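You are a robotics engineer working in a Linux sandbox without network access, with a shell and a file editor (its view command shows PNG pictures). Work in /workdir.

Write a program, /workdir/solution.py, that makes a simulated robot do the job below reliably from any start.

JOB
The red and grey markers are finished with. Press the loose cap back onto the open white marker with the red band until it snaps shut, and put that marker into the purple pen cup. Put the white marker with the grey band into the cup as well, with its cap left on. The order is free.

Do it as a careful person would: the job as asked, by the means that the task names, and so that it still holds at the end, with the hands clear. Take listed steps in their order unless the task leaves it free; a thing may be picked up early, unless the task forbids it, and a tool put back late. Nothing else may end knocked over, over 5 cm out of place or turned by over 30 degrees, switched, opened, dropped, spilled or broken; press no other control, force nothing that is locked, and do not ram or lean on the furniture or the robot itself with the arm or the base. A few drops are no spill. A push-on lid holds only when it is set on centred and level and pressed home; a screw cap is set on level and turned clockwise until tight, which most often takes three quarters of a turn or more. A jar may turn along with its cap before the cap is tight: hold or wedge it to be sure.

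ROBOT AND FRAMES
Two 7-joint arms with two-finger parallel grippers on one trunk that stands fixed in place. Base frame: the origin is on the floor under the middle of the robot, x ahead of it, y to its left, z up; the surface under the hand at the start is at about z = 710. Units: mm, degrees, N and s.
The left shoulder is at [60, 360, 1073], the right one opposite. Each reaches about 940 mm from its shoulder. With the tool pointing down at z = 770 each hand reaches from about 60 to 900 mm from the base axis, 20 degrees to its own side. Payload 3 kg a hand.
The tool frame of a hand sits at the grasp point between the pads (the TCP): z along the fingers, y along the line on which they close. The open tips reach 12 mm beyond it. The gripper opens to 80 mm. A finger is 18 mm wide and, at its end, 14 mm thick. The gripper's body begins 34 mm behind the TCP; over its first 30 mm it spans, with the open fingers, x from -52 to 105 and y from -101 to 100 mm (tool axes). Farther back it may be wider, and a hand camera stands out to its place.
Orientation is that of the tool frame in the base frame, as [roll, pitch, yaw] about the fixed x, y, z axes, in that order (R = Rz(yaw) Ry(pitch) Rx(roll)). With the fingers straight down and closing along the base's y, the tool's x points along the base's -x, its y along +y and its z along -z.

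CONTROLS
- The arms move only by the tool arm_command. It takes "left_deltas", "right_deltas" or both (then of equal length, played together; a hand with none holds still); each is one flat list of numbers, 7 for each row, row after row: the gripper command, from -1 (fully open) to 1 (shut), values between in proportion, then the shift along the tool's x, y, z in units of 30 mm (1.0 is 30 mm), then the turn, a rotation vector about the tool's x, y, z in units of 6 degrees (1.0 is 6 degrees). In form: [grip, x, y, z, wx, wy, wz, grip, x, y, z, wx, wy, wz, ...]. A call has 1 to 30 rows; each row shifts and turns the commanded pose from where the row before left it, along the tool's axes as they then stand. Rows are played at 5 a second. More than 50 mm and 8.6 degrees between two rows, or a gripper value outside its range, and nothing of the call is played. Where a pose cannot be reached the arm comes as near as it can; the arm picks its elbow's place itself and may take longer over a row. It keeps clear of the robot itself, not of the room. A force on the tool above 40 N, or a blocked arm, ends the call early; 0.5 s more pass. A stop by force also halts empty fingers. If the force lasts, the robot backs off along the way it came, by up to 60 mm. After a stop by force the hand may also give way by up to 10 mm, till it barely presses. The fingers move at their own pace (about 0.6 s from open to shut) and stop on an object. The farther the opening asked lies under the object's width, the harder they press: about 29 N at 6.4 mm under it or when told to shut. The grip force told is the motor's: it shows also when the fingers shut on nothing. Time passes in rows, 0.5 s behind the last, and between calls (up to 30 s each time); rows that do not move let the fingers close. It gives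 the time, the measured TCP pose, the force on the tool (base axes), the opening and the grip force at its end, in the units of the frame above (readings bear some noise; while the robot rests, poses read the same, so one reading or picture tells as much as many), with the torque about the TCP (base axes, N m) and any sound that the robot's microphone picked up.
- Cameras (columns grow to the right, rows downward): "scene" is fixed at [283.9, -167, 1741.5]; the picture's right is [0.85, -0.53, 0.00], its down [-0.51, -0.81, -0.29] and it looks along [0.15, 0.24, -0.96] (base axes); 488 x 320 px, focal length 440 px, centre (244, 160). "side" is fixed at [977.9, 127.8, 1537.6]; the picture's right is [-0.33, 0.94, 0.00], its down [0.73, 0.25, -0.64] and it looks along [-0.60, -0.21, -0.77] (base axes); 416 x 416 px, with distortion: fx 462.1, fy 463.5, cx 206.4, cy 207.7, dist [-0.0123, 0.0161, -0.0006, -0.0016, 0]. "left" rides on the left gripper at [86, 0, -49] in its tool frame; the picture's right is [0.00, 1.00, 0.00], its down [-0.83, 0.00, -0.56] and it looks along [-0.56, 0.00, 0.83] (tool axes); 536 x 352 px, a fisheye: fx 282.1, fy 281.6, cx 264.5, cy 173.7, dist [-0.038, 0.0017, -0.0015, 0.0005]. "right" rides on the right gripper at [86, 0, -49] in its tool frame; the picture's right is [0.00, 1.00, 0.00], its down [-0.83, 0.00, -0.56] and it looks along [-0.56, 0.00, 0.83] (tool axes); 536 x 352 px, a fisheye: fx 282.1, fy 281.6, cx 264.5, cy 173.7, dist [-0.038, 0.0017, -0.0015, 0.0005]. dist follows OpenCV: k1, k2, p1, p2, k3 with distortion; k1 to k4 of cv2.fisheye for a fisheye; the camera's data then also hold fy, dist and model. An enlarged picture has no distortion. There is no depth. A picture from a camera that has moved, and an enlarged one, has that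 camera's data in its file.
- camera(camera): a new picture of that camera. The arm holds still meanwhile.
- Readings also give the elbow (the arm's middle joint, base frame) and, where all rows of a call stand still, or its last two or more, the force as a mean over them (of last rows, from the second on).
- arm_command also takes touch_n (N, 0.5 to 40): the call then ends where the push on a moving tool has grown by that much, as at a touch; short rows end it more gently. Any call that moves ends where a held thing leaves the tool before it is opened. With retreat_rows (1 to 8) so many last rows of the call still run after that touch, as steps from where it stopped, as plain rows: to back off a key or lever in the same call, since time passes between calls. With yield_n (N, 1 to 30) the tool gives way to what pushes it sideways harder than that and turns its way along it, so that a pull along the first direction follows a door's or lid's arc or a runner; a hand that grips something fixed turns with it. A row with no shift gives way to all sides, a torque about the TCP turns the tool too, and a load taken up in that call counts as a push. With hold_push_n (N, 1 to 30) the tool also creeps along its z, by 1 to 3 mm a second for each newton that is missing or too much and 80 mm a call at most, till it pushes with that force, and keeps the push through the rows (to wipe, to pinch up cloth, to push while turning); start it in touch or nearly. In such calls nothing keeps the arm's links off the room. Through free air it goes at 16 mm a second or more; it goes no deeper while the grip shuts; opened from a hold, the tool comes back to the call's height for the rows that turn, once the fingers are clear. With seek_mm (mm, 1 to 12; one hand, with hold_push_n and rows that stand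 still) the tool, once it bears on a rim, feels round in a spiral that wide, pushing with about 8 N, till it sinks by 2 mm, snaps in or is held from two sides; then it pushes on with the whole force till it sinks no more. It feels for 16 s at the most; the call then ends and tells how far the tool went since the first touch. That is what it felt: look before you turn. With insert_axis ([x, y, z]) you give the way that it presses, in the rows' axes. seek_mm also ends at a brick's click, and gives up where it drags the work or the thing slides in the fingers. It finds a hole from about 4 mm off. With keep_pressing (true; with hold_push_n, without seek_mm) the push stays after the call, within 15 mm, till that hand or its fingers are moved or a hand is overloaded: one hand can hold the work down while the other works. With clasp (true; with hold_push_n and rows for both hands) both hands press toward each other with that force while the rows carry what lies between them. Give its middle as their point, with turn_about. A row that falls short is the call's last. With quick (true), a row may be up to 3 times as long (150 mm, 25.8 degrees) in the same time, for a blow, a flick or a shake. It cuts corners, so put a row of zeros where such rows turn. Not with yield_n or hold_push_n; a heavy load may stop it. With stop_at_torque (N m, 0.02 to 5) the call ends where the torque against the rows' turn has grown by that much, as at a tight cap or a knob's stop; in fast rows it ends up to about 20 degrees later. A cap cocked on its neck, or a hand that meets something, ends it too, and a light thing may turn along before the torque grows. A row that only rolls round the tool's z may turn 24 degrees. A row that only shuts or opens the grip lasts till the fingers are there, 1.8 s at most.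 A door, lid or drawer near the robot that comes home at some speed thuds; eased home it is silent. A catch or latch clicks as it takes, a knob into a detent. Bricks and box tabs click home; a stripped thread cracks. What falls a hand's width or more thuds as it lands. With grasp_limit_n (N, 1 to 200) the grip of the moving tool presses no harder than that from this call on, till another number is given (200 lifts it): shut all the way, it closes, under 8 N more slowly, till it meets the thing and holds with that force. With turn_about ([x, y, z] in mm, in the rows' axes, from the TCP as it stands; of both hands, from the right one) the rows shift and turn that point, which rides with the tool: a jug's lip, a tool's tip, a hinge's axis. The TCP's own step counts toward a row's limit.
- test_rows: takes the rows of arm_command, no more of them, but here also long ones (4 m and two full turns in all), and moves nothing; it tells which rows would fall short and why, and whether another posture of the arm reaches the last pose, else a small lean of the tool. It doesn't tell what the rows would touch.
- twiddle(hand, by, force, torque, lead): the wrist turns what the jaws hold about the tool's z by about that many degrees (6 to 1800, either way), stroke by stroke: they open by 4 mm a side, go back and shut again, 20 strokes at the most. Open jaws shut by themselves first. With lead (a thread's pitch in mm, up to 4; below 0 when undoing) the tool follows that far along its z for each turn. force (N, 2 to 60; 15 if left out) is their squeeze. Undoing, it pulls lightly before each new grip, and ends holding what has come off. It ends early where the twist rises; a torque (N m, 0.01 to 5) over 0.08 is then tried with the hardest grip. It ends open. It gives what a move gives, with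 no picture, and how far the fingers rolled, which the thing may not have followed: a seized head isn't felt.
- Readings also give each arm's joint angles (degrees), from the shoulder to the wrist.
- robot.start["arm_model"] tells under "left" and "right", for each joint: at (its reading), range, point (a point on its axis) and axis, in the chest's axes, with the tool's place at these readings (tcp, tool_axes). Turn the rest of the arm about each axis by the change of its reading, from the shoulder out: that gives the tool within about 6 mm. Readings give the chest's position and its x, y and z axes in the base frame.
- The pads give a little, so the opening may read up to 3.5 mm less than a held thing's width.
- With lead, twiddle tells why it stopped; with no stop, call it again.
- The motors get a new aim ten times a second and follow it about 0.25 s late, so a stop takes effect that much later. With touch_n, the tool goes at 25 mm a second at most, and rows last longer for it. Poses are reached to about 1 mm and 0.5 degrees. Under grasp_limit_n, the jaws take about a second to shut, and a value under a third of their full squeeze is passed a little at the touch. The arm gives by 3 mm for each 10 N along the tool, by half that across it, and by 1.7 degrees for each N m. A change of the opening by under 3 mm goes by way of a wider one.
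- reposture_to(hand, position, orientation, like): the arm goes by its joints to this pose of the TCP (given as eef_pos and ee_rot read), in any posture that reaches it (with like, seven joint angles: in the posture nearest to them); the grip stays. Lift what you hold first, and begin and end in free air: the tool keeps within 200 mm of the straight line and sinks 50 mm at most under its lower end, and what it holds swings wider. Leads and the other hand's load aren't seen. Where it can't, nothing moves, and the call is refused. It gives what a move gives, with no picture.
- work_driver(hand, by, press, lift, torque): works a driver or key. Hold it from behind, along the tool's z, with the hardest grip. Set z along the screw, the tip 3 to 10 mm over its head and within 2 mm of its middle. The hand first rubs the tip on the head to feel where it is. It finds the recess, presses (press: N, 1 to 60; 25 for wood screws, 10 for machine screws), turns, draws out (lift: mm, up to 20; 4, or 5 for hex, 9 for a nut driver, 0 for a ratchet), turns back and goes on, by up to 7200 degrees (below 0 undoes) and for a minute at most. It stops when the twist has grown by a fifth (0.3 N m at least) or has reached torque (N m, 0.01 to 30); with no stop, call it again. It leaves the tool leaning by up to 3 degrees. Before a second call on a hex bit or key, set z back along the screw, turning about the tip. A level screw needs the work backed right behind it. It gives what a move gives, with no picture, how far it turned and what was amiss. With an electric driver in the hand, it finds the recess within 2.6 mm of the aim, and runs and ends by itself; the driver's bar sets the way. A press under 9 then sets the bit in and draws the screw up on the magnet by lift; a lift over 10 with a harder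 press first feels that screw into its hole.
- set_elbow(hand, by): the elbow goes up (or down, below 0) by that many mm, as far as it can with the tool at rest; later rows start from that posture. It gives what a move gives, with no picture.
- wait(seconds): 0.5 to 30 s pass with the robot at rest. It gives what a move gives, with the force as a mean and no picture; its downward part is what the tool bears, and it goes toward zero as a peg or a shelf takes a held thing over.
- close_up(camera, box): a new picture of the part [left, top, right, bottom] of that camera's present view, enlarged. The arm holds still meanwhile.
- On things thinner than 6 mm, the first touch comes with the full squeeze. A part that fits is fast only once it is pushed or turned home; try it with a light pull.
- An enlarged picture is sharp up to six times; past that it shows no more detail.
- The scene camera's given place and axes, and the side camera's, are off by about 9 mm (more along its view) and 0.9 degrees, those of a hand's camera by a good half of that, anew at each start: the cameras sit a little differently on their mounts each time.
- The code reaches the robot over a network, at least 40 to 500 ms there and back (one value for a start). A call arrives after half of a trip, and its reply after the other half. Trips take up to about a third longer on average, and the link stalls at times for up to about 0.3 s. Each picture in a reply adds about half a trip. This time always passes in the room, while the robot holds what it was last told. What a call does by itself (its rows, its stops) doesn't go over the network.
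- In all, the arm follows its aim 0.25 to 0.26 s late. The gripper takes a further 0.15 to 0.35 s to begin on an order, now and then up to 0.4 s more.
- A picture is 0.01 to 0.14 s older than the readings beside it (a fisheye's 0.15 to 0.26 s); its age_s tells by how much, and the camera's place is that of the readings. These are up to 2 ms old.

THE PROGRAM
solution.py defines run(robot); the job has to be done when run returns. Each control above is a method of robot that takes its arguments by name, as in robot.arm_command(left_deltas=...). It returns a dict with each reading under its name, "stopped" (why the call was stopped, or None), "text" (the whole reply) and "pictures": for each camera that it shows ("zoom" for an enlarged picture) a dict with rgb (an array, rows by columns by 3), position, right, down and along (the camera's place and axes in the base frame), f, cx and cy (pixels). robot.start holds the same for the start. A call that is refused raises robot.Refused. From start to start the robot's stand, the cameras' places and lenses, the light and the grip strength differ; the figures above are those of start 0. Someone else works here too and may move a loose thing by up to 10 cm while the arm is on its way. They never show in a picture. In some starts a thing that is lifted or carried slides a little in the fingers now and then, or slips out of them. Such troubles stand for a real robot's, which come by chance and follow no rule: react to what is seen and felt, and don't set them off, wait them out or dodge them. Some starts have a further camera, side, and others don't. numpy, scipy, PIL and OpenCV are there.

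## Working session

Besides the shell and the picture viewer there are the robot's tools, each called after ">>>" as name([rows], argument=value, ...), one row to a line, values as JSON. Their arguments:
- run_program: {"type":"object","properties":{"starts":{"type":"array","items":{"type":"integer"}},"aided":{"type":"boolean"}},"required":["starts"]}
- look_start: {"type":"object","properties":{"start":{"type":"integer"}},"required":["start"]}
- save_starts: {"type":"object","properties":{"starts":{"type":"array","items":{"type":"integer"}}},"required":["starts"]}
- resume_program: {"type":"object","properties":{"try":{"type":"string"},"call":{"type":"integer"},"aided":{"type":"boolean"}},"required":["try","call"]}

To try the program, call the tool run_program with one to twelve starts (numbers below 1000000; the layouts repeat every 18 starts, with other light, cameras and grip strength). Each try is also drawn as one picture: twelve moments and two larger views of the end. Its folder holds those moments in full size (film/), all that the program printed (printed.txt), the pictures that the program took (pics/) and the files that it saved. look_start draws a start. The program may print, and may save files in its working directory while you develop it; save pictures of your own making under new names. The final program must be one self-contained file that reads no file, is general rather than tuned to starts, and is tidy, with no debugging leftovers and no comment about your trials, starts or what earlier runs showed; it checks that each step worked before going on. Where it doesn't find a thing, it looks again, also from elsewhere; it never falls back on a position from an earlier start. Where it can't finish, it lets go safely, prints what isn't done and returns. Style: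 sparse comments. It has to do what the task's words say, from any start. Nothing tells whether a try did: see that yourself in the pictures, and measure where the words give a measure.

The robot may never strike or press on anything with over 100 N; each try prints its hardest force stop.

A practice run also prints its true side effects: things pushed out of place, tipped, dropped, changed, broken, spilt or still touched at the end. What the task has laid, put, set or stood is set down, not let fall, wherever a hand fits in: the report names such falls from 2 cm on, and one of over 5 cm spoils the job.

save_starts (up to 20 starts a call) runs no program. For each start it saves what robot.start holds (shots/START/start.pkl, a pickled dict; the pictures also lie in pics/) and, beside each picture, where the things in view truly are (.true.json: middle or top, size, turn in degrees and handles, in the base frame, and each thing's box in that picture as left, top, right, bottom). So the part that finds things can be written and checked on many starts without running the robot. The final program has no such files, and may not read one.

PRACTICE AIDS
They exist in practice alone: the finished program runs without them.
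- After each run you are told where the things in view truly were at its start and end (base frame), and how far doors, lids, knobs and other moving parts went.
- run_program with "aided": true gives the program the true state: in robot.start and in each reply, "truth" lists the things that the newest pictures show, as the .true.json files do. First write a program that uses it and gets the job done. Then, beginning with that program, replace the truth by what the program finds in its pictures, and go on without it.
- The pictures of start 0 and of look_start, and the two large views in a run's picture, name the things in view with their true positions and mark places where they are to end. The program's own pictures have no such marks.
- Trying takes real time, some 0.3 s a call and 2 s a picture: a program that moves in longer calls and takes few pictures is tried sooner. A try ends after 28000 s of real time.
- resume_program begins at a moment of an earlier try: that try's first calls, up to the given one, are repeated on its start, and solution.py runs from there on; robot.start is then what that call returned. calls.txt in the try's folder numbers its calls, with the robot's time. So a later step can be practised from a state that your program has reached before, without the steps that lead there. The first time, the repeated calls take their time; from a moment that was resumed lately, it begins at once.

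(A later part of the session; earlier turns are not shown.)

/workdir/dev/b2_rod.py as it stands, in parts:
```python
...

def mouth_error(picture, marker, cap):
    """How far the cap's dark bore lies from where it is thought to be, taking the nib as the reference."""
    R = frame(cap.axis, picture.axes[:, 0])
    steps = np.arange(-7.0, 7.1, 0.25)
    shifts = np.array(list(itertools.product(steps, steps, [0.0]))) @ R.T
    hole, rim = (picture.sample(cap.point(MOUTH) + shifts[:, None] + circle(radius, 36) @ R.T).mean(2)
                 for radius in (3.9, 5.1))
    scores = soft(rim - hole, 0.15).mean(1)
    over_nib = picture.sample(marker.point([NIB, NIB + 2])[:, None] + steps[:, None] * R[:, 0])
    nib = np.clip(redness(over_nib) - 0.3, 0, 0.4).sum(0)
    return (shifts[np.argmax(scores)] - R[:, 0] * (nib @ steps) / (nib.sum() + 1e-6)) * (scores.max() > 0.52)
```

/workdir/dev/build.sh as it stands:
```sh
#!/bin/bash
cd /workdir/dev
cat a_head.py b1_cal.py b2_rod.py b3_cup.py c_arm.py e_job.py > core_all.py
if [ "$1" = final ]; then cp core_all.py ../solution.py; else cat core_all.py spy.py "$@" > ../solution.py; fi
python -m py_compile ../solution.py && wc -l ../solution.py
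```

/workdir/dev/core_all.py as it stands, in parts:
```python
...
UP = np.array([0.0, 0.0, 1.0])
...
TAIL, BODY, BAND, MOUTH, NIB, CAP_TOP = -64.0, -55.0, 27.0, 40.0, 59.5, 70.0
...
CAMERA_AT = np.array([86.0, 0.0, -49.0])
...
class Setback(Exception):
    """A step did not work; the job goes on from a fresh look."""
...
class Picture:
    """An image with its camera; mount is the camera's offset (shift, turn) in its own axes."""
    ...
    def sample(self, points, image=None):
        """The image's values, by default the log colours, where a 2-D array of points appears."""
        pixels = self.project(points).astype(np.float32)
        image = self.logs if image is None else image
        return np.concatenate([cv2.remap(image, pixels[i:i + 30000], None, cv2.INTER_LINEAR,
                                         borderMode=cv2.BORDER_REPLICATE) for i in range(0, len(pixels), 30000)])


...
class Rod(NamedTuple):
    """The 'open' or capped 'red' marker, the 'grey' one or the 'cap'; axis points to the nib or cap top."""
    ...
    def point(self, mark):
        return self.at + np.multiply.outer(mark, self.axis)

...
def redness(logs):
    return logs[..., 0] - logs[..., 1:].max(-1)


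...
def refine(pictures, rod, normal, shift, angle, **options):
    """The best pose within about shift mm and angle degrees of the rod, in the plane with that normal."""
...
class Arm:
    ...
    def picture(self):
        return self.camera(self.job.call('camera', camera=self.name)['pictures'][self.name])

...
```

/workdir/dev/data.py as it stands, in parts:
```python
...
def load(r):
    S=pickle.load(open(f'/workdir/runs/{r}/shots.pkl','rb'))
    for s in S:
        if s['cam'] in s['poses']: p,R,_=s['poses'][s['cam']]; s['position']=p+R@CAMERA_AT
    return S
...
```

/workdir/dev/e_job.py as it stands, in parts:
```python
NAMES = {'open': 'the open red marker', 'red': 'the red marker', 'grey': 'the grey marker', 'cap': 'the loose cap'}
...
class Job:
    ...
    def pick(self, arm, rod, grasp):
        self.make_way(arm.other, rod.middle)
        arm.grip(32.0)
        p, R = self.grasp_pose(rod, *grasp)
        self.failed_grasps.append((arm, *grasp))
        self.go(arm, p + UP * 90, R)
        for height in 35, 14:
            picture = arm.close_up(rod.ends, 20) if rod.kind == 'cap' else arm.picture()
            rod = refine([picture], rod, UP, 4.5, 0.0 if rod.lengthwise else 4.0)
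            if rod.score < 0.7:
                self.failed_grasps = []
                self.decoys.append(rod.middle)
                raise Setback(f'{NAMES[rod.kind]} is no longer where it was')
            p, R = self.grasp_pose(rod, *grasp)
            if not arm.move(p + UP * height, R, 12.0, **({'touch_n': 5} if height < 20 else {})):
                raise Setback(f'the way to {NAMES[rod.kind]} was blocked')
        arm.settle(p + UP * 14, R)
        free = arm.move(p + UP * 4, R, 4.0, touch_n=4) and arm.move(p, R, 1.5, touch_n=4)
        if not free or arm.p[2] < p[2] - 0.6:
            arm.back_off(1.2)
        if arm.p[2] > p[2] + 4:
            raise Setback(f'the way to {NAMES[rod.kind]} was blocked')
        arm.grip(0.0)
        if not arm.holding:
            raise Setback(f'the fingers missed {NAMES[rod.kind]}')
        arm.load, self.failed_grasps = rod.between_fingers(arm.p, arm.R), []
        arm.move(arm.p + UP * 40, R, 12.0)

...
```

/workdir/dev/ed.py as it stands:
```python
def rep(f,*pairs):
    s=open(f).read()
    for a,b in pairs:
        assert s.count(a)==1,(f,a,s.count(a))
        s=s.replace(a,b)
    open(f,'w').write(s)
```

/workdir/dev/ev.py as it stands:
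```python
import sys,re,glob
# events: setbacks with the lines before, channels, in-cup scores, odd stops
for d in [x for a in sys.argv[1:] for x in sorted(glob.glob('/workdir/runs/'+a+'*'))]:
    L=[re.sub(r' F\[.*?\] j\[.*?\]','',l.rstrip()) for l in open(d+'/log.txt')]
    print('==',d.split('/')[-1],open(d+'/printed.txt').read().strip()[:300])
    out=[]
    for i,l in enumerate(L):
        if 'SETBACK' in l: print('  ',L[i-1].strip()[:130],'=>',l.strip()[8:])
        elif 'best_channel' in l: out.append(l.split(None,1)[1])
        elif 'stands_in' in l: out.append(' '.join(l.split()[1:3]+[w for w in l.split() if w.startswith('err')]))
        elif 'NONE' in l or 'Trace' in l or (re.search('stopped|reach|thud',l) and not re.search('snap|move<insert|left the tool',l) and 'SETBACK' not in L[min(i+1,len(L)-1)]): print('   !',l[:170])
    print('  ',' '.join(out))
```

>>> run_program(starts=[51,52,53,54,55,56])

```text
start 51: the program ran to its end; ended at 422 s after 180 calls; force stops 0; side effects: none; picture: runs/026_start51/film.png
truly, at the start (base frame, mm): red marker middle [681.0, -131.0, 716.0], turned -127.0 degrees; pen cup middle [432.0, 111.0, 759.0], turned -90.0 degrees; grey marker middle [330.0, -34.0, 716.0], turned -92.0 degrees; lilac marker cap middle [465.0, 131.0, 820.0], turned -154.0 degrees; mint green marker cap middle [451.0, 123.0, 823.0], turned -139.0 degrees; pine green marker cap middle [463.0, 90.0, 826.0], turned 106.0 degrees; salmon marker cap middle [451.0, 80.0, 829.0], turned 79.0 degrees; light blue marker cap middle [397.0, 117.0, 831.0], turned 27.0 degrees; yellow marker cap middle [438.0, 72.0, 825.0], turned 84.0 degrees; turquoise marker cap middle [423.0, 74.0, 825.0], turned 101.0 degrees;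 pine green marker middle [456.0, 109.0, 775.0], turned 106.0 degrees; orchid pink marker cap middle [403.0, 87.0, 819.0], turned 62.0 degrees; salmon marker middle [455.0, 94.0, 777.0], turned 79.0 degrees; lilac marker middle [443.0, 118.0, 772.0], turned -154.0 degrees; yellow marker middle [442.0, 93.0, 775.0], turned 84.0 degrees; mint green marker middle [435.0, 107.0, 774.0], turned -139.0 degrees
truly, at the end (base frame, mm): red marker middle [442.0, 133.0, 777.0], turned -96.0 degrees; pen cup middle [433.0, 108.0, 759.0], turned -89.0 degrees; grey marker middle [420.0, 133.0, 778.0], turned -65.0 degrees; red marker cap middle [440.0, 145.0, 831.0], turned -95.0 degrees; striped drawing middle [402.0, -227.0, 711.0]; grey marker cap middle [419.0, 135.0, 832.0], turned -65.0 degrees; lilac marker cap middle [467.0, 127.0, 821.0], turned -159.0 degrees; mint green marker cap middle [452.0, 119.0, 824.0], turned -141.0 degrees
truly, parts that move: table drawer slides from 0 (shut) to 300 (open) mm: 0 at the start, 0 to 0 on the way, 0 at the end

start 52: the program ran to its end; ended at 352 s after 174 calls; force stops 0; side effects: none; picture: runs/026_start52/film.png
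truly, at the start (base frame, mm): red marker middle [681.0, -181.0, 716.0], turned -127.0 degrees; pen cup middle [432.0, 61.0, 759.0], turned -90.0 degrees; grey marker middle [330.0, -84.0, 716.0], turned -92.0 degrees; lilac marker cap middle [465.0, 81.0, 820.0], turned -154.0 degrees; mint green marker cap middle [451.0, 73.0, 823.0], turned -139.0 degrees; pine green marker cap middle [463.0, 41.0, 826.0], turned 106.0 degrees; salmon marker cap middle [451.0, 30.0, 829.0], turned 79.0 degrees; yellow marker cap middle [438.0, 22.0, 825.0], turned 84.0 degrees; light blue marker cap middle [396.0, 67.0, 831.0], turned 27.0 degrees; turquoise marker cap middle [423.0, 24.0, 825.0], turned 101.0 degrees; orchid pink marker cap middle [403.0, 37.0, 819.0], turned 62.0 degrees; pine green marker middle [456.0, 59.0, 775.0], turned 106.0 degrees; salmon marker middle [455.0, 44.0, 777.0], turned 79.0 degrees; lilac marker middle [443.0, 68.0, 772.0], turned -154.0 degrees; yellow marker middle [442.0, 43.0, 775.0], turned 84.0 degrees; mint green marker middle [435.0, 57.0, 774.0], turned -139.0 degrees
truly, at the end (base frame, mm): red marker middle [409.0, 74.0, 777.0], turned -59.0 degrees; pen cup middle [433.0, 59.0, 759.0], turned -91.0 degrees; grey marker middle [443.0, 86.0, 782.0], turned -122.0 degrees; striped drawing middle [402.0, -277.0, 711.0]
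truly, parts that move: table drawer slides from 0 (shut) to 300 (open) mm: 0 at the start, 0 to 0 on the way, 0 at the end

start 53: the program ran to its end; ended at 366 s after 179 calls; force stops 0; side effects: none; picture: runs/026_start53/film.png
truly, at the start (base frame, mm): red marker middle [681.0, -181.0, 716.0], turned -127.0 degrees; pen cup middle [432.0, 61.0, 759.0], turned -90.0 degrees; grey marker middle [330.0, -84.0, 716.0], turned -92.0 degrees; lilac marker cap middle [465.0, 81.0, 820.0], turned -154.0 degrees; mint green marker cap middle [451.0, 73.0, 823.0], turned -139.0 degrees; pine green marker cap middle [463.0, 40.0, 826.0], turned 106.0 degrees; salmon marker cap middle [451.0, 30.0, 829.0], turned 79.0 degrees; light blue marker cap middle [396.0, 67.0, 831.0], turned 27.0 degrees; yellow marker cap middle [438.0, 22.0, 825.0], turned 84.0 degrees; turquoise marker cap middle [423.0, 24.0, 825.0], turned 101.0 degrees; orchid pink marker cap middle [403.0, 37.0, 819.0], turned 62.0 degrees; pine green marker middle [456.0, 59.0, 775.0], turned 106.0 degrees; striped drawing middle [402.0, -277.0, 711.0]; salmon marker middle [455.0, 44.0, 777.0], turned 79.0 degrees; lilac marker middle [443.0, 68.0, 772.0], turned -154.0 degrees; light blue marker middle [407.0, 73.0, 777.0], turned 27.0 degrees
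truly, at the end (base frame, mm): red marker middle [442.0, 83.0, 777.0], turned -109.0 degrees; pen cup middle [430.0, 61.0, 759.0], turned -88.0 degrees; grey marker middle [411.0, 77.0, 776.0], turned -63.0 degrees; striped drawing middle [403.0, -277.0, 711.0]
truly, parts that move: table drawer slides from 0 (shut) to 300 (open) mm: 0 at the start, 0 to 0 on the way, 0 at the end

start 54: the program ran to its end; ended at 303 s after 171 calls; force stops 0; side effects: none; picture: runs/026_start54/film.png
truly, at the start (base frame, mm): red marker middle [681.0, -81.0, 716.0], turned -127.0 degrees; pen cup middle [432.0, 161.0, 759.0], turned -90.0 degrees; grey marker middle [330.0, 16.0, 716.0], turned -92.0 degrees; mint green marker cap middle [451.0, 173.0, 823.0], turned -139.0 degrees; lilac marker cap middle [465.0, 181.0, 820.0], turned -154.0 degrees; pine green marker cap middle [463.0, 140.0, 826.0], turned 106.0 degrees; salmon marker cap middle [451.0, 130.0, 829.0], turned 79.0 degrees; light blue marker cap middle [397.0, 167.0, 831.0], turned 27.0 degrees; yellow marker cap middle [438.0, 122.0, 825.0], turned 84.0 degrees; turquoise marker cap middle [423.0, 124.0, 825.0], turned 101.0 degrees; orchid pink marker cap middle [403.0, 137.0, 819.0], turned 62.0 degrees; pine green marker middle [456.0, 159.0, 775.0], turned 106.0 degrees; salmon marker middle [455.0, 144.0, 777.0], turned 79.0 degrees; lilac marker middle [443.0, 168.0, 772.0], turned -154.0 degrees; light blue marker middle [407.0, 173.0, 777.0], turned 27.0 degrees; yellow marker middle [442.0, 143.0, 775.0], turned 84.0 degrees
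truly, at the end (base frame, mm): red marker middle [450.0, 177.0, 777.0], turned -100.0 degrees; pen cup middle [434.0, 157.0, 759.0], turned -90.0 degrees; grey marker middle [420.0, 183.0, 778.0], turned -59.0 degrees; red marker cap middle [457.0, 187.0, 830.0], turned -100.0 degrees; grey marker cap middle [419.0, 185.0, 832.0], turned -59.0 degrees; lilac marker cap middle [469.0, 174.0, 820.0], turned -153.0 degrees; mint green marker cap middle [454.0, 168.0, 824.0], turned -139.0 degrees; light blue marker cap middle [400.0, 146.0, 829.0], turned 26.0 degrees; pine green marker cap middle [465.0, 136.0, 826.0], turned 108.0 degrees; salmon marker cap middle [453.0, 126.0, 829.0], turned 83.0 degrees; lilac marker middle [446.0, 162.0, 772.0], turned -153.0 degrees; pine green marker middle [460.0, 155.0, 776.0], turned 108.0 degrees; light blue marker middle [406.0, 159.0, 777.0], turned 26.0 degrees; orchid pink marker cap middle [405.0, 133.0, 819.0], turned 59.0 degrees; orchid pink marker middle [420.0, 156.0, 772.0], turned 59.0 degrees; mint green marker middle [438.0, 152.0, 774.0], turned -139.0 degrees
truly, parts that move: table drawer slides from 0 (shut) to 300 (open) mm: 0 at the start, 0 to 0 on the way, 0 at the end

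start 55: the program ran to its end; ended at 406 s after 186 calls; force stops 0; side effects: none; picture: runs/026_start55/film.png
truly, at the start (base frame, mm): red marker middle [681.0, -131.0, 716.0], turned -127.0 degrees; pen cup middle [432.0, 111.0, 759.0], turned -90.0 degrees; grey marker middle [330.0, -34.0, 716.0], turned -92.0 degrees; lilac marker cap middle [465.0, 131.0, 820.0], turned -154.0 degrees; mint green marker cap middle [451.0, 123.0, 823.0], turned -139.0 degrees; pine green marker cap middle [463.0, 90.0, 826.0], turned 106.0 degrees; salmon marker cap middle [451.0, 80.0, 829.0], turned 79.0 degrees; yellow marker cap middle [438.0, 72.0, 825.0], turned 84.0 degrees; light blue marker cap middle [397.0, 117.0, 831.0], turned 27.0 degrees; turquoise marker cap middle [423.0, 74.0, 825.0], turned 101.0 degrees; orchid pink marker cap middle [403.0, 87.0, 819.0], turned 62.0 degrees; pine green marker middle [456.0, 109.0, 775.0], turned 106.0 degrees; salmon marker middle [455.0, 94.0, 777.0], turned 79.0 degrees; lilac marker middle [443.0, 118.0, 772.0], turned -154.0 degrees; yellow marker middle [442.0, 93.0, 775.0], turned 84.0 degrees; mint green marker middle [435.0, 107.0, 774.0], turned -139.0 degrees
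truly, at the end (base frame, mm): red marker middle [423.0, 138.0, 778.0], turned -59.0 degrees; pen cup middle [434.0, 109.0, 759.0], turned -90.0 degrees; grey marker middle [411.0, 124.0, 778.0], turned -35.0 degrees; red marker cap middle [421.0, 142.0, 832.0], turned -59.0 degrees; striped drawing middle [402.0, -227.0, 711.0]; lilac marker cap middle [468.0, 128.0, 821.0], turned -167.0 degrees; grey marker cap middle [401.0, 126.0, 831.0], turned -35.0 degrees; mint green marker cap middle [453.0, 120.0, 824.0], turned -140.0 degrees

start 56: the program ran to its end; ended at 330 s after 183 calls; force stops 0; side effects: none; picture: runs/026_start56/film.png
truly, at the start (base frame, mm): red marker middle [681.0, -181.0, 716.0], turned -127.0 degrees; pen cup middle [432.0, 61.0, 759.0], turned -90.0 degrees; grey marker middle [330.0, -84.0, 716.0], turned -92.0 degrees; lilac marker cap middle [465.0, 81.0, 820.0], turned -154.0 degrees; mint green marker cap middle [451.0, 73.0, 823.0], turned -139.0 degrees; pine green marker cap middle [463.0, 40.0, 826.0], turned 106.0 degrees; salmon marker cap middle [451.0, 30.0, 829.0], turned 79.0 degrees; yellow marker cap middle [438.0, 22.0, 825.0], turned 84.0 degrees; light blue marker cap middle [396.0, 67.0, 831.0], turned 27.0 degrees; turquoise marker cap middle [423.0, 24.0, 825.0], turned 101.0 degrees; orchid pink marker cap middle [403.0, 37.0, 819.0], turned 62.0 degrees; pine green marker middle [456.0, 59.0, 775.0], turned 106.0 degrees; salmon marker middle [455.0, 44.0, 777.0], turned 79.0 degrees; lilac marker middle [443.0, 68.0, 772.0], turned -154.0 degrees; striped drawing middle [402.0, -277.0, 711.0]; yellow marker middle [442.0, 43.0, 775.0], turned 84.0 degrees
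truly, at the end (base frame, mm): red marker middle [445.0, 87.0, 778.0], turned -106.0 degrees; pen cup middle [432.0, 61.0, 759.0], turned -90.0 degrees; grey marker middle [417.0, 83.0, 778.0], turned -70.0 degrees; striped drawing middle [402.0, -277.0, 711.0]
truly, parts that move: table drawer slides from 0 (shut) to 300 (open) mm: 0 at the start, 0 to 0 on the way, 0 at the end
```

```bash
cd /workdir/dev; python ev.py 026_ | cut -c1-230; for r in ../runs/026_*; do echo "$(basename $r): $(grep mouth $r/log.txt | tr -d ' \n') $(grep -c '^[0-9]* [0-9]*s press_cap' $r/log.txt) seeks"; grep  'move<insert' $r/log.txt | grep -v settle | sed -e 's/ j\[[^]]*\]//' -e 's/stopped in row \([0-9]*\) ([a-z]* hand): the force on the tool changed.*/TOUCH \1/' | awk '{printf "%s %s %s %s | ", $5,$7,$8,$9}'; echo; done
```

```text
== 026_start51 
   refine open -0.12 [677.0,-128.0,716.0] [0.97,0.23,0.0] moved[-4.2,3.4,0.0] 4.0d => the open red marker is no longer where it was
   [9.0,15.0] [5.0,28.6] red 0.69 [-12.0,21.0] [-12.3,26.3] grey 0.51
== 026_start52 
   [-6.0,24.0] [-14.5,25.1] red 0.72 [-3.0,24.0] [12.3,26.3] grey 0.59
== 026_start53 
   [0.0,12.0] [9.9,27.3] red 0.69 [0.0,24.0] [-12.3,26.3] grey 0.60
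== 026_start54 
   ! 85 149s move<press_cap<cap_marker l [600,-176,838] w11.5 stopped in row 11 (left hand): the force on the tool changed by as much as was asked; the commanded pose now lies
   [6.0,12.0] [7.5,28.0] red 0.68 [-12.0,21.0] [-14.5,25.1] grey 0.53
== 026_start55 
   refine open -0.04 [677.0,-129.0,716.0] [0.98,0.2,0.0] moved[-3.1,3.0,0.0] 5.8d => the open red marker is no longer where it was
   [-9.0,21.0] [-14.5,25.1] red 0.74 [-12.0,15.0] [-20.5,14.3] grey 0.55
== 026_start56 
   [9.0,21.0] [9.9,27.3] red 0.65 [-12.0,21.0] [-9.9,27.3] grey 0.59
026_start51: mouth_error[3.5,1.4,-1.5] 1 seeks
[432,148,874] F[-0.5,0.8,1.1]   | [432,143,839] F[-0.3,-0.1,0.7] TOUCH 15 | [418,138,874] F[0.7,1.0,0.4]   | [419,136,839] F[0.2,-0.5,0.8] TOUCH 15 | 
026_start52: mouth_error[3.6,1.2,-1.3] 1 seeks
[408,83,875] F[0.3,0.0,-1.0]   | [412,83,840] F[-1.1,-0.6,0.8] TOUCH 15 | [456,87,873] F[0.2,-0.1,-0.3]   | [452,88,850] F[-0.7,0.9,1.6] TOUCH 11 | 
026_start53: mouth_error[3.2,0.7,-0.7] 1 seeks
[446,99,874] F[-0.9,0.7,-1.1]   | [442,94,841] F[-0.4,-0.1,0.9] TOUCH 15 | [408,88,871] F[0.5,-0.3,0.2]   | [413,87,838] F[0.2,0.7,-0.2] TOUCH 15 | 
026_start54: mouth_error[-0.6,0.3,-0.4] 1 seeks
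[441,199,873] F[-0.3,0.5,-0.9]   | [441,193,841] F[-0.5,0.4,1.0] TOUCH 14 | [418,188,872] F[-0.8,0.2,-0.4]   | [419,187,838] F[0.4,0.4,0.7] TOUCH 14 | 
026_start55: mouth_error[1.1,0.4,-0.3] 1 seeks
[414,138,874] F[-0.2,0.8,-0.3]   | [416,137,839] F[-0.7,-0.3,1.4] TOUCH 15 | [406,124,871] F[-1.3,-0.6,-0.7]   | [410,123,838] F[0.0,0.2,1.8] TOUCH 14 | 
026_start56: mouth_error[-0.1,0.5,-0.6] 1 seeks
[442,92,873] F[0.4,0.1,-0.3]   | [442,90,839] F[-0.9,0.4,0.6] TOUCH 15 | [425,93,874] F[0.4,-0.2,0.6]   | [422,90,839] F[-0.8,1.2,0.7] TOUCH 15 | 
```

```bash
cd /workdir/dev && for r in ../runs/019_* ../runs/02[126]_*; do echo "$(basename $r): $(grep 'refine cap' $r/log.txt | head -2 | awk '{print $3,$4,$6}' | sed 's/moved[^ ]*//' | tr '\n' ' ') $(grep mouth $r/log.txt | head -1 | tr -d ' \n') $(grep fit_mounts $r/log.txt | awk '{print $2,$3}')"; done | cut -c1-200
```

```text
019_start25: 1.45 [619.0,-20.0,725.0] err[-1.2,0.7,0.2] 1.38 [619.0,-21.0,725.0] err[-1.2,0.4,0.2]  mouth_error[1.3,0.0,0.0] [[4.5,1.7,-0.3],[2.1,-3.2,-4.6]] 710.2
019_start26: 1.09 [618.0,-69.0,725.0] err[-2.1,1.9,-0.4] 1.15 [619.0,-68.0,725.0] err[-1.0,2.5,-0.4]  mouth_error[1.3,-1.2,1.2] [[-1.4,-5.5,10.2],[-0.5,-5.8,-6.0]] 709.6
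019_start28: 1.22 [621.0,-69.0,725.0] err[1.4,2.3,0.1] 1.19 [618.0,-69.0,725.0] err[-2.4,2.3,0.1]  mouth_error[3.2,0.8,-0.9] [[0.1,-3.8,-0.6],[2.2,5.2,-9.3]] 710.1
019_start31: 1.39 [619.0,-20.0,725.0] err[-1.1,1.1,-0.2] 1.29 [618.0,-19.0,725.0] err[-1.5,1.9,-0.2]  mouth_error[1.4,0.5,-0.5] [[1.8,-0.5,11.3],[1.9,0.5,-10.6]] 709.8
019_start35: 1.36 [621.0,-69.0,726.0] err[0.5,1.7,0.5] 1.29 [617.0,-69.0,726.0] err[-3.0,1.7,0.5]  mouth_error[3.0,-1.4,1.5] [[0.2,-5.4,2.7],[5.2,-0.5,5.1]] 710.5
019_start36: 1.54 [618.0,30.0,725.0] err[-1.8,1.0,-0.2] 1.47 [619.0,30.0,725.0] err[-0.6,1.2,-0.2]  mouth_error[0.6,-0.2,0.2] [[-1.3,-0.0,-0.6],[1.3,4.2,3.1]] 709.8
021_start40: 1.57 [618.0,-20.0,725.0]  1.47 [619.0,-20.0,725.0]   mouth_error[-3.2,1.2,-1.2] [[1.5,1.1,6.7],[2.3,0.4,9.1]] 709.9
021_start41: 1.44 [619.0,-70.0,725.0]  1.38 [618.0,-70.0,725.0]   mouth_error[1.5,0.5,-0.5] [[1.3,-3.7,4.9],[-3.1,1.7,-7.7]] 709.6
021_start42: 1.45 [620.0,31.0,725.0]  1.46 [620.0,31.0,725.0]   mouth_error[-0.0,0.0,-0.0] [[-7.0,-2.6,1.0],[-0.2,-9.5,-8.3]] 710.1
021_start43: 1.34 [619.0,-19.0,725.0]  1.54 [619.0,-20.0,725.0]   mouth_error[-0.1,0.4,-0.4] [[-1.3,-4.1,-1.0],[0.5,4.2,8.9]] 709.6
021_start44: 1.42 [619.0,-70.0,726.0]  1.32 [620.0,-70.0,726.0]   mouth_error[-0.3,-0.0,-0.0] [[2.3,1.8,-10.6],[0.6,0.9,-9.3]] 710.6
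021_start45: 1.60 [618.0,-20.0,726.0]  1.58 [619.0,-20.0,726.0]   mouth_error[2.3,-0.9,0.9] [[0.1,-0.8,6.5],[4.6,6.5,3.2]] 711.1
022_start40: 1.58 [618.0,-20.0,725.0]  1.47 [619.0,-20.0,725.0]   mouth_error[0.0,0.0,-0.0] [[1.5,0.8,6.8],[2.2,0.3,9.3]] 709.8
022_start46: 1.39 [619.0,-69.0,725.0]  1.31 [617.0,-69.0,725.0]   mouth_error[0.0,0.0,-0.0] [[-1.8,1.9,-0.1],[-1.8,-6.2,11.4]] 710.2
022_start47: 1.36 [620.0,-20.0,725.0]  1.29 [620.0,-20.0,725.0]   mouth_error[-0.4,-0.5,0.5] [[2.5,-4.5,0.7],[0.5,-1.4,-2.6]] 709.8
022_start48: 1.54 [618.0,-70.0,724.0]  1.45 [620.0,-70.0,724.0]   mouth_error[0.0,0.7,-0.7] [[-2.3,0.6,-2.7],[1.7,5.6,-4.1]] 709.2
022_start49: 1.52 [618.0,-20.0,724.0]  1.45 [619.0,-20.0,724.0]   mouth_error[1.0,-0.5,0.5] [[-0.0,1.6,1.2],[-1.3,-1.7,0.3]] 709.2
022_start50: 1.40 [619.0,-69.0,725.0]  1.38 [619.0,-70.0,725.0]   mouth_error[0.0,0.0,-0.0] [[1.7,0.9,-1.9],[-0.7,-6.3,7.6]] 709.9
026_start51: 1.20 [618.0,-19.0,724.0]  1.17 [617.0,-19.0,724.0]   mouth_error[3.5,1.4,-1.5] [[-4.3,2.1,-4.5],[-3.9,3.3,1.1]] 709.5
026_start52: 1.24 [620.0,-69.0,725.0]  1.25 [617.0,-69.0,725.0]   mouth_error[3.6,1.2,-1.3] [[-2.8,-6.5,-5.6],[-5.5,-1.6,4.2]] 709.8
026_start53: 1.34 [618.0,-69.0,725.0]  1.30 [618.0,-69.0,725.0]   mouth_error[3.2,0.7,-0.7] [[-2.4,2.9,-6.4],[0.2,-1.8,2.2]] 709.6
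026_start54: 1.57 [618.0,29.0,726.0]  1.46 [620.0,30.0,726.0]   mouth_error[-0.6,0.3,-0.4] [[-4.0,2.7,5.1],[-4.0,-3.0,0.3]] 710.7
026_start55: 1.52 [618.0,-20.0,725.0]  1.55 [619.0,-20.0,725.0]   mouth_error[1.1,0.4,-0.3] [[-2.1,-0.0,-8.2],[-3.1,-5.2,-0.5]] 709.7
026_start56: 1.49 [619.0,-71.0,725.0]  1.37 [620.0,-70.0,725.0]   mouth_error[-0.1,0.5,-0.6] [[6.6,-0.4,-1.0],[0.6,1.7,-0.9]] 709.6
```

```bash
cd /workdir/dev && cat > t25.py <<'E'
import glob,pickle,numpy as np,cv2,sys
from core_all import *
def centred(picture, cap, mark):
    steps = np.arange(-10.0, 10.1, 0.5)
    shifts = np.stack(np.meshgrid(steps, steps, [0.0]), -1)[:, :, 0]
    red = np.clip(redness(picture.sample(cap.point(mark) + shifts) - picture.neutral) - 0.2, 0, 0.2)
    return cap._replace(at=cap.at + np.tensordot(red, shifts, 2) / (red.sum() + 1e-6)), red.sum()/0.2/4
E=[]
for r in sorted(glob.glob('/workdir/runs/019_*')+glob.glob('/workdir/runs/02[126]_*')):
    S=pickle.load(open(r+'/shots.pkl','rb'))
    dy=round((S[-1]['cup'][1]-161)/50)*50
    out=[]
    for s in [s for s in S if s['tag'].startswith('close_up<pick')][:2]:
        p,R,_=s['poses'][s['cam']]
        pic=Picture({**s,'position':p+R@CAMERA_AT},s['mount'])
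        true=np.array([620.,29+dy,s['table']-MOUTH])
        c=refine([pic],Rod('cap',true+[-1.5,1,0],UP),UP,4.5,0.)
        c2,a=centred(pic,c,CAP_TOP-1)
        out.append([*(c.at-true)[:2],*(c2.at-true)[:2],a])
    E.append(np.ravel(out))
E=np.array(E); np.set_printoptions(precision=1,suppress=True,linewidth=150); print(E.mean(0),E.std(0),E.min(0),E.max(0),sep='\n')
E
python t25.py
```

```text
[-1.2  1.3 -1.2  0.7 81.2 -1.4  1.4 -1.9  0.7 86.1]
[1.1 0.5 0.3 0.3 1.  1.  0.5 0.5 0.2 1.8]
[-2.8  0.1 -1.8 -0.2 79.3 -3.2  0.4 -3.4  0.1 82.3]
[ 1.3  2.3 -0.4  1.2 82.8  0.4  2.5 -1.3  1.  90.5]
```

```bash
cd /workdir/dev && python - <<'E'
from ed import rep
rep('b2_rod.py',
("""def mouth_error(picture""", '''def centre_on_top(picture, cap):
    """A standing cap, placed by the middle of its red top."""
    steps = np.arange(-10.0, 10.1, 0.5)
    shifts = np.stack(np.meshgrid(steps, steps, [0.0]), -1)[:, :, 0]
    red = np.clip(redness(picture.sample(cap.point(CAP_TOP - 3) + shifts) - picture.neutral) - 0.2, 0, 0.2)
    return cap._replace(at=cap.at + np.tensordot(red, shifts, 2) / (red.sum() + 1e-6))


def mouth_error(picture'''))
rep('e_job.py',
("""                raise Setback(f'{NAMES[rod.kind]} is no longer where it was')
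""", """                raise Setback(f'{NAMES[rod.kind]} is no longer where it was')
            if rod.lengthwise:
                rod = centre_on_top(picture, rod)
"""))
E
./build.sh; sed -i 's/CAP_TOP-1)/CAP_TOP-3)/' t25.py; python t25.py
```

```text
1177 ../solution.py
[-1.2  1.3  0.1  0.7 83.8 -1.4  1.4  0.4  0.6 90.8]
[1.1 0.5 0.3 0.3 1.1 1.  0.5 0.5 0.2 2.1]
[-2.8  0.1 -0.5 -0.2 81.2 -3.2  0.4 -1.   0.2 86.2]
[ 1.3  2.3  1.   1.2 86.8  0.4  2.5  0.9  1.1 96. ]
```

>>> run_program(starts=[57,58,59,60,61,62])

```text
start 57: the program ran to its end; ended at 302 s after 170 calls; force stops 0; side effects: none; picture: runs/027_start57/film.png
truly, at the start (base frame, mm): red marker middle [681.0, -81.0, 716.0], turned -127.0 degrees; pen cup middle [432.0, 161.0, 759.0], turned -90.0 degrees; grey marker middle [330.0, 16.0, 716.0], turned -92.0 degrees; lilac marker cap middle [465.0, 181.0, 820.0], turned -154.0 degrees; mint green marker cap middle [451.0, 173.0, 823.0], turned -139.0 degrees; pine green marker cap middle [463.0, 141.0, 826.0], turned 106.0 degrees; salmon marker cap middle [451.0, 130.0, 829.0], turned 79.0 degrees; light blue marker cap middle [396.0, 167.0, 831.0], turned 27.0 degrees; yellow marker cap middle [438.0, 122.0, 825.0], turned 84.0 degrees; turquoise marker cap middle [423.0, 124.0, 825.0], turned 101.0 degrees; orchid pink marker cap middle [403.0, 137.0, 819.0], turned 62.0 degrees; pine green marker middle [456.0, 159.0, 775.0], turned 106.0 degrees; lilac marker middle [443.0, 168.0, 772.0], turned -154.0 degrees; salmon marker middle [455.0, 144.0, 777.0], turned 79.0 degrees; mint green marker middle [435.0, 157.0, 774.0], turned -139.0 degrees; yellow marker middle [442.0, 143.0, 775.0], turned 84.0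 degrees
truly, at the end (base frame, mm): red marker middle [446.0, 184.0, 778.0], turned -108.0 degrees; pen cup middle [433.0, 160.0, 759.0], turned -90.0 degrees; grey marker middle [417.0, 184.0, 778.0], turned -60.0 degrees; red marker cap middle [449.0, 193.0, 831.0], turned -108.0 degrees; grey marker cap middle [416.0, 187.0, 832.0], turned -60.0 degrees; lilac marker cap middle [466.0, 180.0, 820.0], turned -155.0 degrees; mint green marker cap middle [453.0, 171.0, 823.0], turned -140.0 degrees; light blue marker cap middle [399.0, 146.0, 829.0], turned 29.0 degrees; pine green marker cap middle [463.0, 139.0, 827.0], turned 104.0 degrees; lilac marker middle [444.0, 167.0, 772.0], turned -155.0 degrees; salmon marker cap middle [451.0, 129.0, 829.0], turned 80.0 degrees; pine green marker middle [459.0, 157.0, 776.0], turned 104.0 degrees; orchid pink marker cap middle [404.0, 135.0, 819.0], turned 61.0 degrees; light blue marker middle [405.0, 160.0, 777.0], turned 29.0 degrees; orchid pink marker middle [418.0, 159.0, 772.0], turned 61.0 degrees; turquoise marker cap middle [424.0, 124.0, 826.0], turned 111.0 degrees

start 58: the program ran to its end; ended at 377 s after 181 calls; force stops 0; side effects: none; picture: runs/027_start58/film.png
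truly, at the start (base frame, mm): red marker middle [681.0, -131.0, 716.0], turned -127.0 degrees; pen cup middle [432.0, 111.0, 759.0], turned -90.0 degrees; grey marker middle [330.0, -34.0, 716.0], turned -92.0 degrees; lilac marker cap middle [465.0, 131.0, 820.0], turned -154.0 degrees; pine green marker cap middle [463.0, 90.0, 826.0], turned 106.0 degrees; mint green marker cap middle [451.0, 123.0, 823.0], turned -139.0 degrees; salmon marker cap middle [451.0, 80.0, 829.0], turned 79.0 degrees; yellow marker cap middle [438.0, 72.0, 825.0], turned 84.0 degrees; light blue marker cap middle [397.0, 117.0, 831.0], turned 27.0 degrees; turquoise marker cap middle [423.0, 74.0, 825.0], turned 101.0 degrees; orchid pink marker cap middle [403.0, 87.0, 819.0], turned 62.0 degrees; pine green marker middle [456.0, 109.0, 775.0], turned 106.0 degrees; salmon marker middle [455.0, 94.0, 777.0], turned 79.0 degrees; lilac marker middle [443.0, 118.0, 772.0], turned -154.0 degrees; yellow marker middle [442.0, 93.0, 775.0], turned 84.0 degrees; mint green marker middle [435.0, 107.0, 774.0], turned -139.0 degrees
truly, at the end (base frame, mm): red marker middle [440.0, 133.0, 778.0], turned -109.0 degrees; pen cup middle [432.0, 111.0, 759.0], turned -90.0 degrees; grey marker middle [410.0, 128.0, 777.0], turned -58.0 degrees; striped drawing middle [402.0, -227.0, 711.0]; red marker cap middle [440.0, 134.0, 832.0], turned -108.0 degrees; lilac marker cap middle [465.0, 131.0, 820.0], turned -160.0 degrees; mint green marker cap middle [450.0, 122.0, 824.0], turned -139.0 degrees; grey marker cap middle [397.0, 121.0, 829.0], turned -58.0 degrees
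truly, parts that move: table drawer slides from 0 (shut) to 300 (open) mm: 0 at the start, 0 to 0 on the way, 0 at the end

start 59: the program ran to its end; ended at 306 s after 172 calls; force stops 0; side effects: none; picture: runs/027_start59/film.png
truly, at the start (base frame, mm): red marker middle [681.0, -181.0, 716.0], turned -127.0 degrees; pen cup middle [432.0, 61.0, 759.0], turned -90.0 degrees; grey marker middle [330.0, -84.0, 716.0], turned -92.0 degrees; lilac marker cap middle [465.0, 81.0, 820.0], turned -154.0 degrees; mint green marker cap middle [451.0, 73.0, 823.0], turned -139.0 degrees; pine green marker cap middle [463.0, 41.0, 826.0], turned 106.0 degrees; salmon marker cap middle [451.0, 30.0, 829.0], turned 79.0 degrees; light blue marker cap middle [396.0, 67.0, 831.0], turned 27.0 degrees; yellow marker cap middle [438.0, 22.0, 825.0], turned 84.0 degrees; turquoise marker cap middle [423.0, 24.0, 825.0], turned 101.0 degrees; orchid pink marker cap middle [403.0, 37.0, 819.0], turned 62.0 degrees; pine green marker middle [456.0, 59.0, 775.0], turned 106.0 degrees; salmon marker middle [455.0, 44.0, 777.0], turned 79.0 degrees; lilac marker middle [443.0, 68.0, 772.0], turned -154.0 degrees; yellow marker middle [442.0, 43.0, 775.0], turned 84.0 degrees; mint green marker middle [435.0, 57.0, 774.0], turned -139.0 degrees
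truly, at the end (base frame, mm): red marker middle [444.0, 88.0, 778.0], turned -111.0 degrees; pen cup middle [432.0, 61.0, 759.0], turned -90.0 degrees; grey marker middle [428.0, 84.0, 777.0], turned -70.0 degrees; striped drawing middle [402.0, -277.0, 711.0]

start 60: the program ran to its end; ended at 355 s after 170 calls; force stops 0; side effects: none; picture: runs/027_start60/film.png
truly, at the start (base frame, mm): red marker middle [681.0, -81.0, 716.0], turned -127.0 degrees; pen cup middle [432.0, 161.0, 759.0], turned -90.0 degrees; grey marker middle [330.0, 16.0, 716.0], turned -92.0 degrees; mint green marker cap middle [451.0, 173.0, 823.0], turned -139.0 degrees; lilac marker cap middle [465.0, 181.0, 820.0], turned -154.0 degrees; pine green marker cap middle [463.0, 140.0, 826.0], turned 106.0 degrees; light blue marker cap middle [397.0, 167.0, 831.0], turned 27.0 degrees; salmon marker cap middle [451.0, 130.0, 829.0], turned 79.0 degrees; yellow marker cap middle [438.0, 122.0, 825.0], turned 84.0 degrees; turquoise marker cap middle [423.0, 124.0, 825.0], turned 101.0 degrees; orchid pink marker cap middle [403.0, 137.0, 819.0], turned 62.0 degrees; pine green marker middle [456.0, 159.0, 775.0], turned 106.0 degrees; salmon marker middle [455.0, 144.0, 777.0], turned 79.0 degrees; light blue marker middle [407.0, 173.0, 777.0], turned 27.0 degrees; lilac marker middle [443.0, 168.0, 772.0], turned -154.0 degrees; yellow marker middle [442.0, 143.0, 775.0], turned 84.0 degrees
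truly, at the end (base frame, mm): red marker middle [441.0, 186.0, 778.0], turned -89.0 degrees; pen cup middle [432.0, 160.0, 759.0], turned -90.0 degrees; grey marker middle [417.0, 181.0, 778.0], turned -60.0 degrees; red marker cap middle [441.0, 196.0, 831.0], turned -90.0 degrees; grey marker cap middle [417.0, 181.0, 832.0], turned -60.0 degrees; lilac marker cap middle [465.0, 181.0, 821.0], turned -158.0 degrees; mint green marker cap middle [451.0, 172.0, 824.0], turned -139.0 degrees; light blue marker cap middle [398.0, 147.0, 830.0], turned 30.0 degrees; pine green marker cap middle [463.0, 140.0, 826.0], turned 104.0 degrees; lilac marker middle [444.0, 167.0, 773.0], turned -158.0 degrees; salmon marker cap middle [451.0, 129.0, 829.0], turned 79.0 degrees; pine green marker middle [458.0, 158.0, 775.0], turned 104.0 degrees; orchid pink marker cap middle [403.0, 135.0, 821.0], turned 62.0 degrees; light blue marker middle [404.0, 160.0, 777.0], turned 30.0 degrees; orchid pink marker middle [417.0, 157.0, 773.0], turned 62.0 degrees; mint green marker middle [435.0, 156.0, 774.0], turned -139.0 degrees
truly, parts that move: table drawer slides from 0 (shut) to 300 (open) mm: 0 at the start, 0 to 0 on the way, 0 at the end

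start 61: the program ran to its end; ended at 313 s after 173 calls; force stops 0; side effects: none; picture: runs/027_start61/film.png
truly, at the start (base frame, mm): red marker middle [681.0, -131.0, 716.0], turned -127.0 degrees; pen cup middle [432.0, 111.0, 759.0], turned -90.0 degrees; grey marker middle [330.0, -34.0, 716.0], turned -92.0 degrees; lilac marker cap middle [465.0, 131.0, 820.0], turned -154.0 degrees; mint green marker cap middle [451.0, 123.0, 823.0], turned -139.0 degrees; pine green marker cap middle [463.0, 90.0, 826.0], turned 106.0 degrees; salmon marker cap middle [451.0, 80.0, 829.0], turned 79.0 degrees; light blue marker cap middle [397.0, 117.0, 831.0], turned 27.0 degrees; yellow marker cap middle [438.0, 72.0, 825.0], turned 84.0 degrees; turquoise marker cap middle [423.0, 74.0, 825.0], turned 101.0 degrees; orchid pink marker cap middle [403.0, 87.0, 819.0], turned 62.0 degrees; pine green marker middle [456.0, 109.0, 775.0], turned 106.0 degrees; lilac marker middle [443.0, 118.0, 772.0], turned -154.0 degrees; salmon marker middle [455.0, 94.0, 777.0], turned 79.0 degrees; light blue marker middle [407.0, 123.0, 777.0], turned 27.0 degrees; mint green marker middle [435.0, 107.0, 774.0], turned -139.0 degrees
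truly, at the end (base frame, mm): red marker middle [446.0, 132.0, 777.0], turned -100.0 degrees; pen cup middle [432.0, 111.0, 759.0], turned -90.0 degrees; grey marker middle [417.0, 135.0, 778.0], turned -60.0 degrees; red marker cap middle [451.0, 143.0, 831.0], turned -100.0 degrees; striped drawing middle [402.0, -227.0, 711.0]; grey marker cap middle [416.0, 137.0, 832.0], turned -60.0 degrees; lilac marker cap middle [465.0, 131.0, 820.0], turned -153.0 degrees; mint green marker cap middle [451.0, 123.0, 823.0], turned -139.0 degrees

start 62: the program ran to its end; ended at 318 s after 182 calls; force stops 0; side effects: none; picture: runs/027_start62/film.png
truly, at the start (base frame, mm): red marker middle [681.0, -181.0, 716.0], turned -127.0 degrees; pen cup middle [432.0, 61.0, 759.0], turned -90.0 degrees; grey marker middle [330.0, -84.0, 716.0], turned -92.0 degrees; lilac marker cap middle [465.0, 81.0, 820.0], turned -154.0 degrees; mint green marker cap middle [451.0, 73.0, 823.0], turned -139.0 degrees; pine green marker cap middle [463.0, 40.0, 826.0], turned 106.0 degrees; salmon marker cap middle [451.0, 30.0, 829.0], turned 79.0 degrees; yellow marker cap middle [438.0, 22.0, 825.0], turned 84.0 degrees; light blue marker cap middle [396.0, 67.0, 831.0], turned 27.0 degrees; turquoise marker cap middle [423.0, 24.0, 825.0], turned 101.0 degrees; orchid pink marker cap middle [403.0, 37.0, 819.0], turned 62.0 degrees; pine green marker middle [456.0, 59.0, 775.0], turned 106.0 degrees; salmon marker middle [455.0, 44.0, 777.0], turned 79.0 degrees; lilac marker middle [443.0, 68.0, 772.0], turned -154.0 degrees; yellow marker middle [442.0, 43.0, 775.0], turned 84.0 degrees; mint green marker middle [435.0, 57.0, 774.0], turned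 -139.0 degrees
truly, at the end (base frame, mm): red marker middle [447.0, 82.0, 778.0], turned -101.0 degrees; pen cup middle [433.0, 60.0, 759.0], turned -90.0 degrees; grey marker middle [418.0, 82.0, 778.0], turned -66.0 degrees; striped drawing middle [402.0, -277.0, 711.0]
truly, parts that move: table drawer slides from 0 (shut) to 300 (open) mm: 0 at the start, 0 to 0 on the way, 0 at the end
```

```bash
cd /workdir/dev; ls; cat build.sh; python ev.py 027_ 2>&1 | tail -80
```

```text
a_head.py
b1_cal.py
b2_rod.py
b3_cup.py
base.py
build.sh
c_arm.py
cal0.py
core.py
core_all.py
cupgeo.py
d1.py
d2.py
data.py
e_job.py
ed.py
ev.py
geo.py
last_dev.py
lg.sh
mont.py
old
p1.py
p2.py
p3.py
p4.py
p5.py
p6.py
runwrap.py
segs.pkl
show.py
slips.py
spy.py
summ.py
t1.py
t10.py
t11.py
t12.py
t13.py
t14.py
t15.py
t16.py
t17.py
t18.py
t19.py
t2.py
t20.py
t21.py
t22.py
t23.py
t24.py
t25.py
t3.py
t4.py
t5.py
t6.py
t7.py
t8.py
t9.py
x1.py
x2.py
x3.py
#!/bin/bash
cd /workdir/dev
cat a_head.py b1_cal.py b2_rod.py b3_cup.py c_arm.py e_job.py > core_all.py
if [ "$1" = final ]; then cp core_all.py ../solution.py; else cat core_all.py spy.py "$@" > ../solution.py; fi
python -m py_compile ../solution.py && wc -l ../solution.py
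== 027_start57 
   [6.0,15.0] [9.9,27.3] red 0.70 [-12.0,21.0] [-14.5,25.1] grey 0.56
== 027_start58 
   refine open -0.03 [682.0,-135.0,716.0] [0.92,0.38,0.0] moved[3.4,-3.3,0.0] 5.4d => the open red marker is no longer where it was
   [6.0,24.0] [9.9,27.3] red 0.78 [-6.0,24.0] [-16.6,23.8] grey 0.56
== 027_start59 
   [9.0,18.0] [9.9,27.3] red 0.65 [6.0,9.0] [-9.9,27.3] grey 0.49
== 027_start60 
   [6.0,15.0] [5.0,28.6] red 0.69 [-12.0,21.0] [-14.5,25.1] grey 0.50
== 027_start61 
   [6.0,12.0] [7.5,28.0] red 0.70 [-12.0,21.0] [-14.5,25.1] grey 0.53
== 027_start62 
   refine open -0.32 [675.0,-183.0,717.0] [0.98,0.2,0.0] moved[-4.8,-1.1,0.0] 5.2d => the open red marker is no longer where it was
   [6.0,12.0] [7.5,28.0] red 0.65 [-12.0,21.0] [-12.3,26.3] grey 0.60
```

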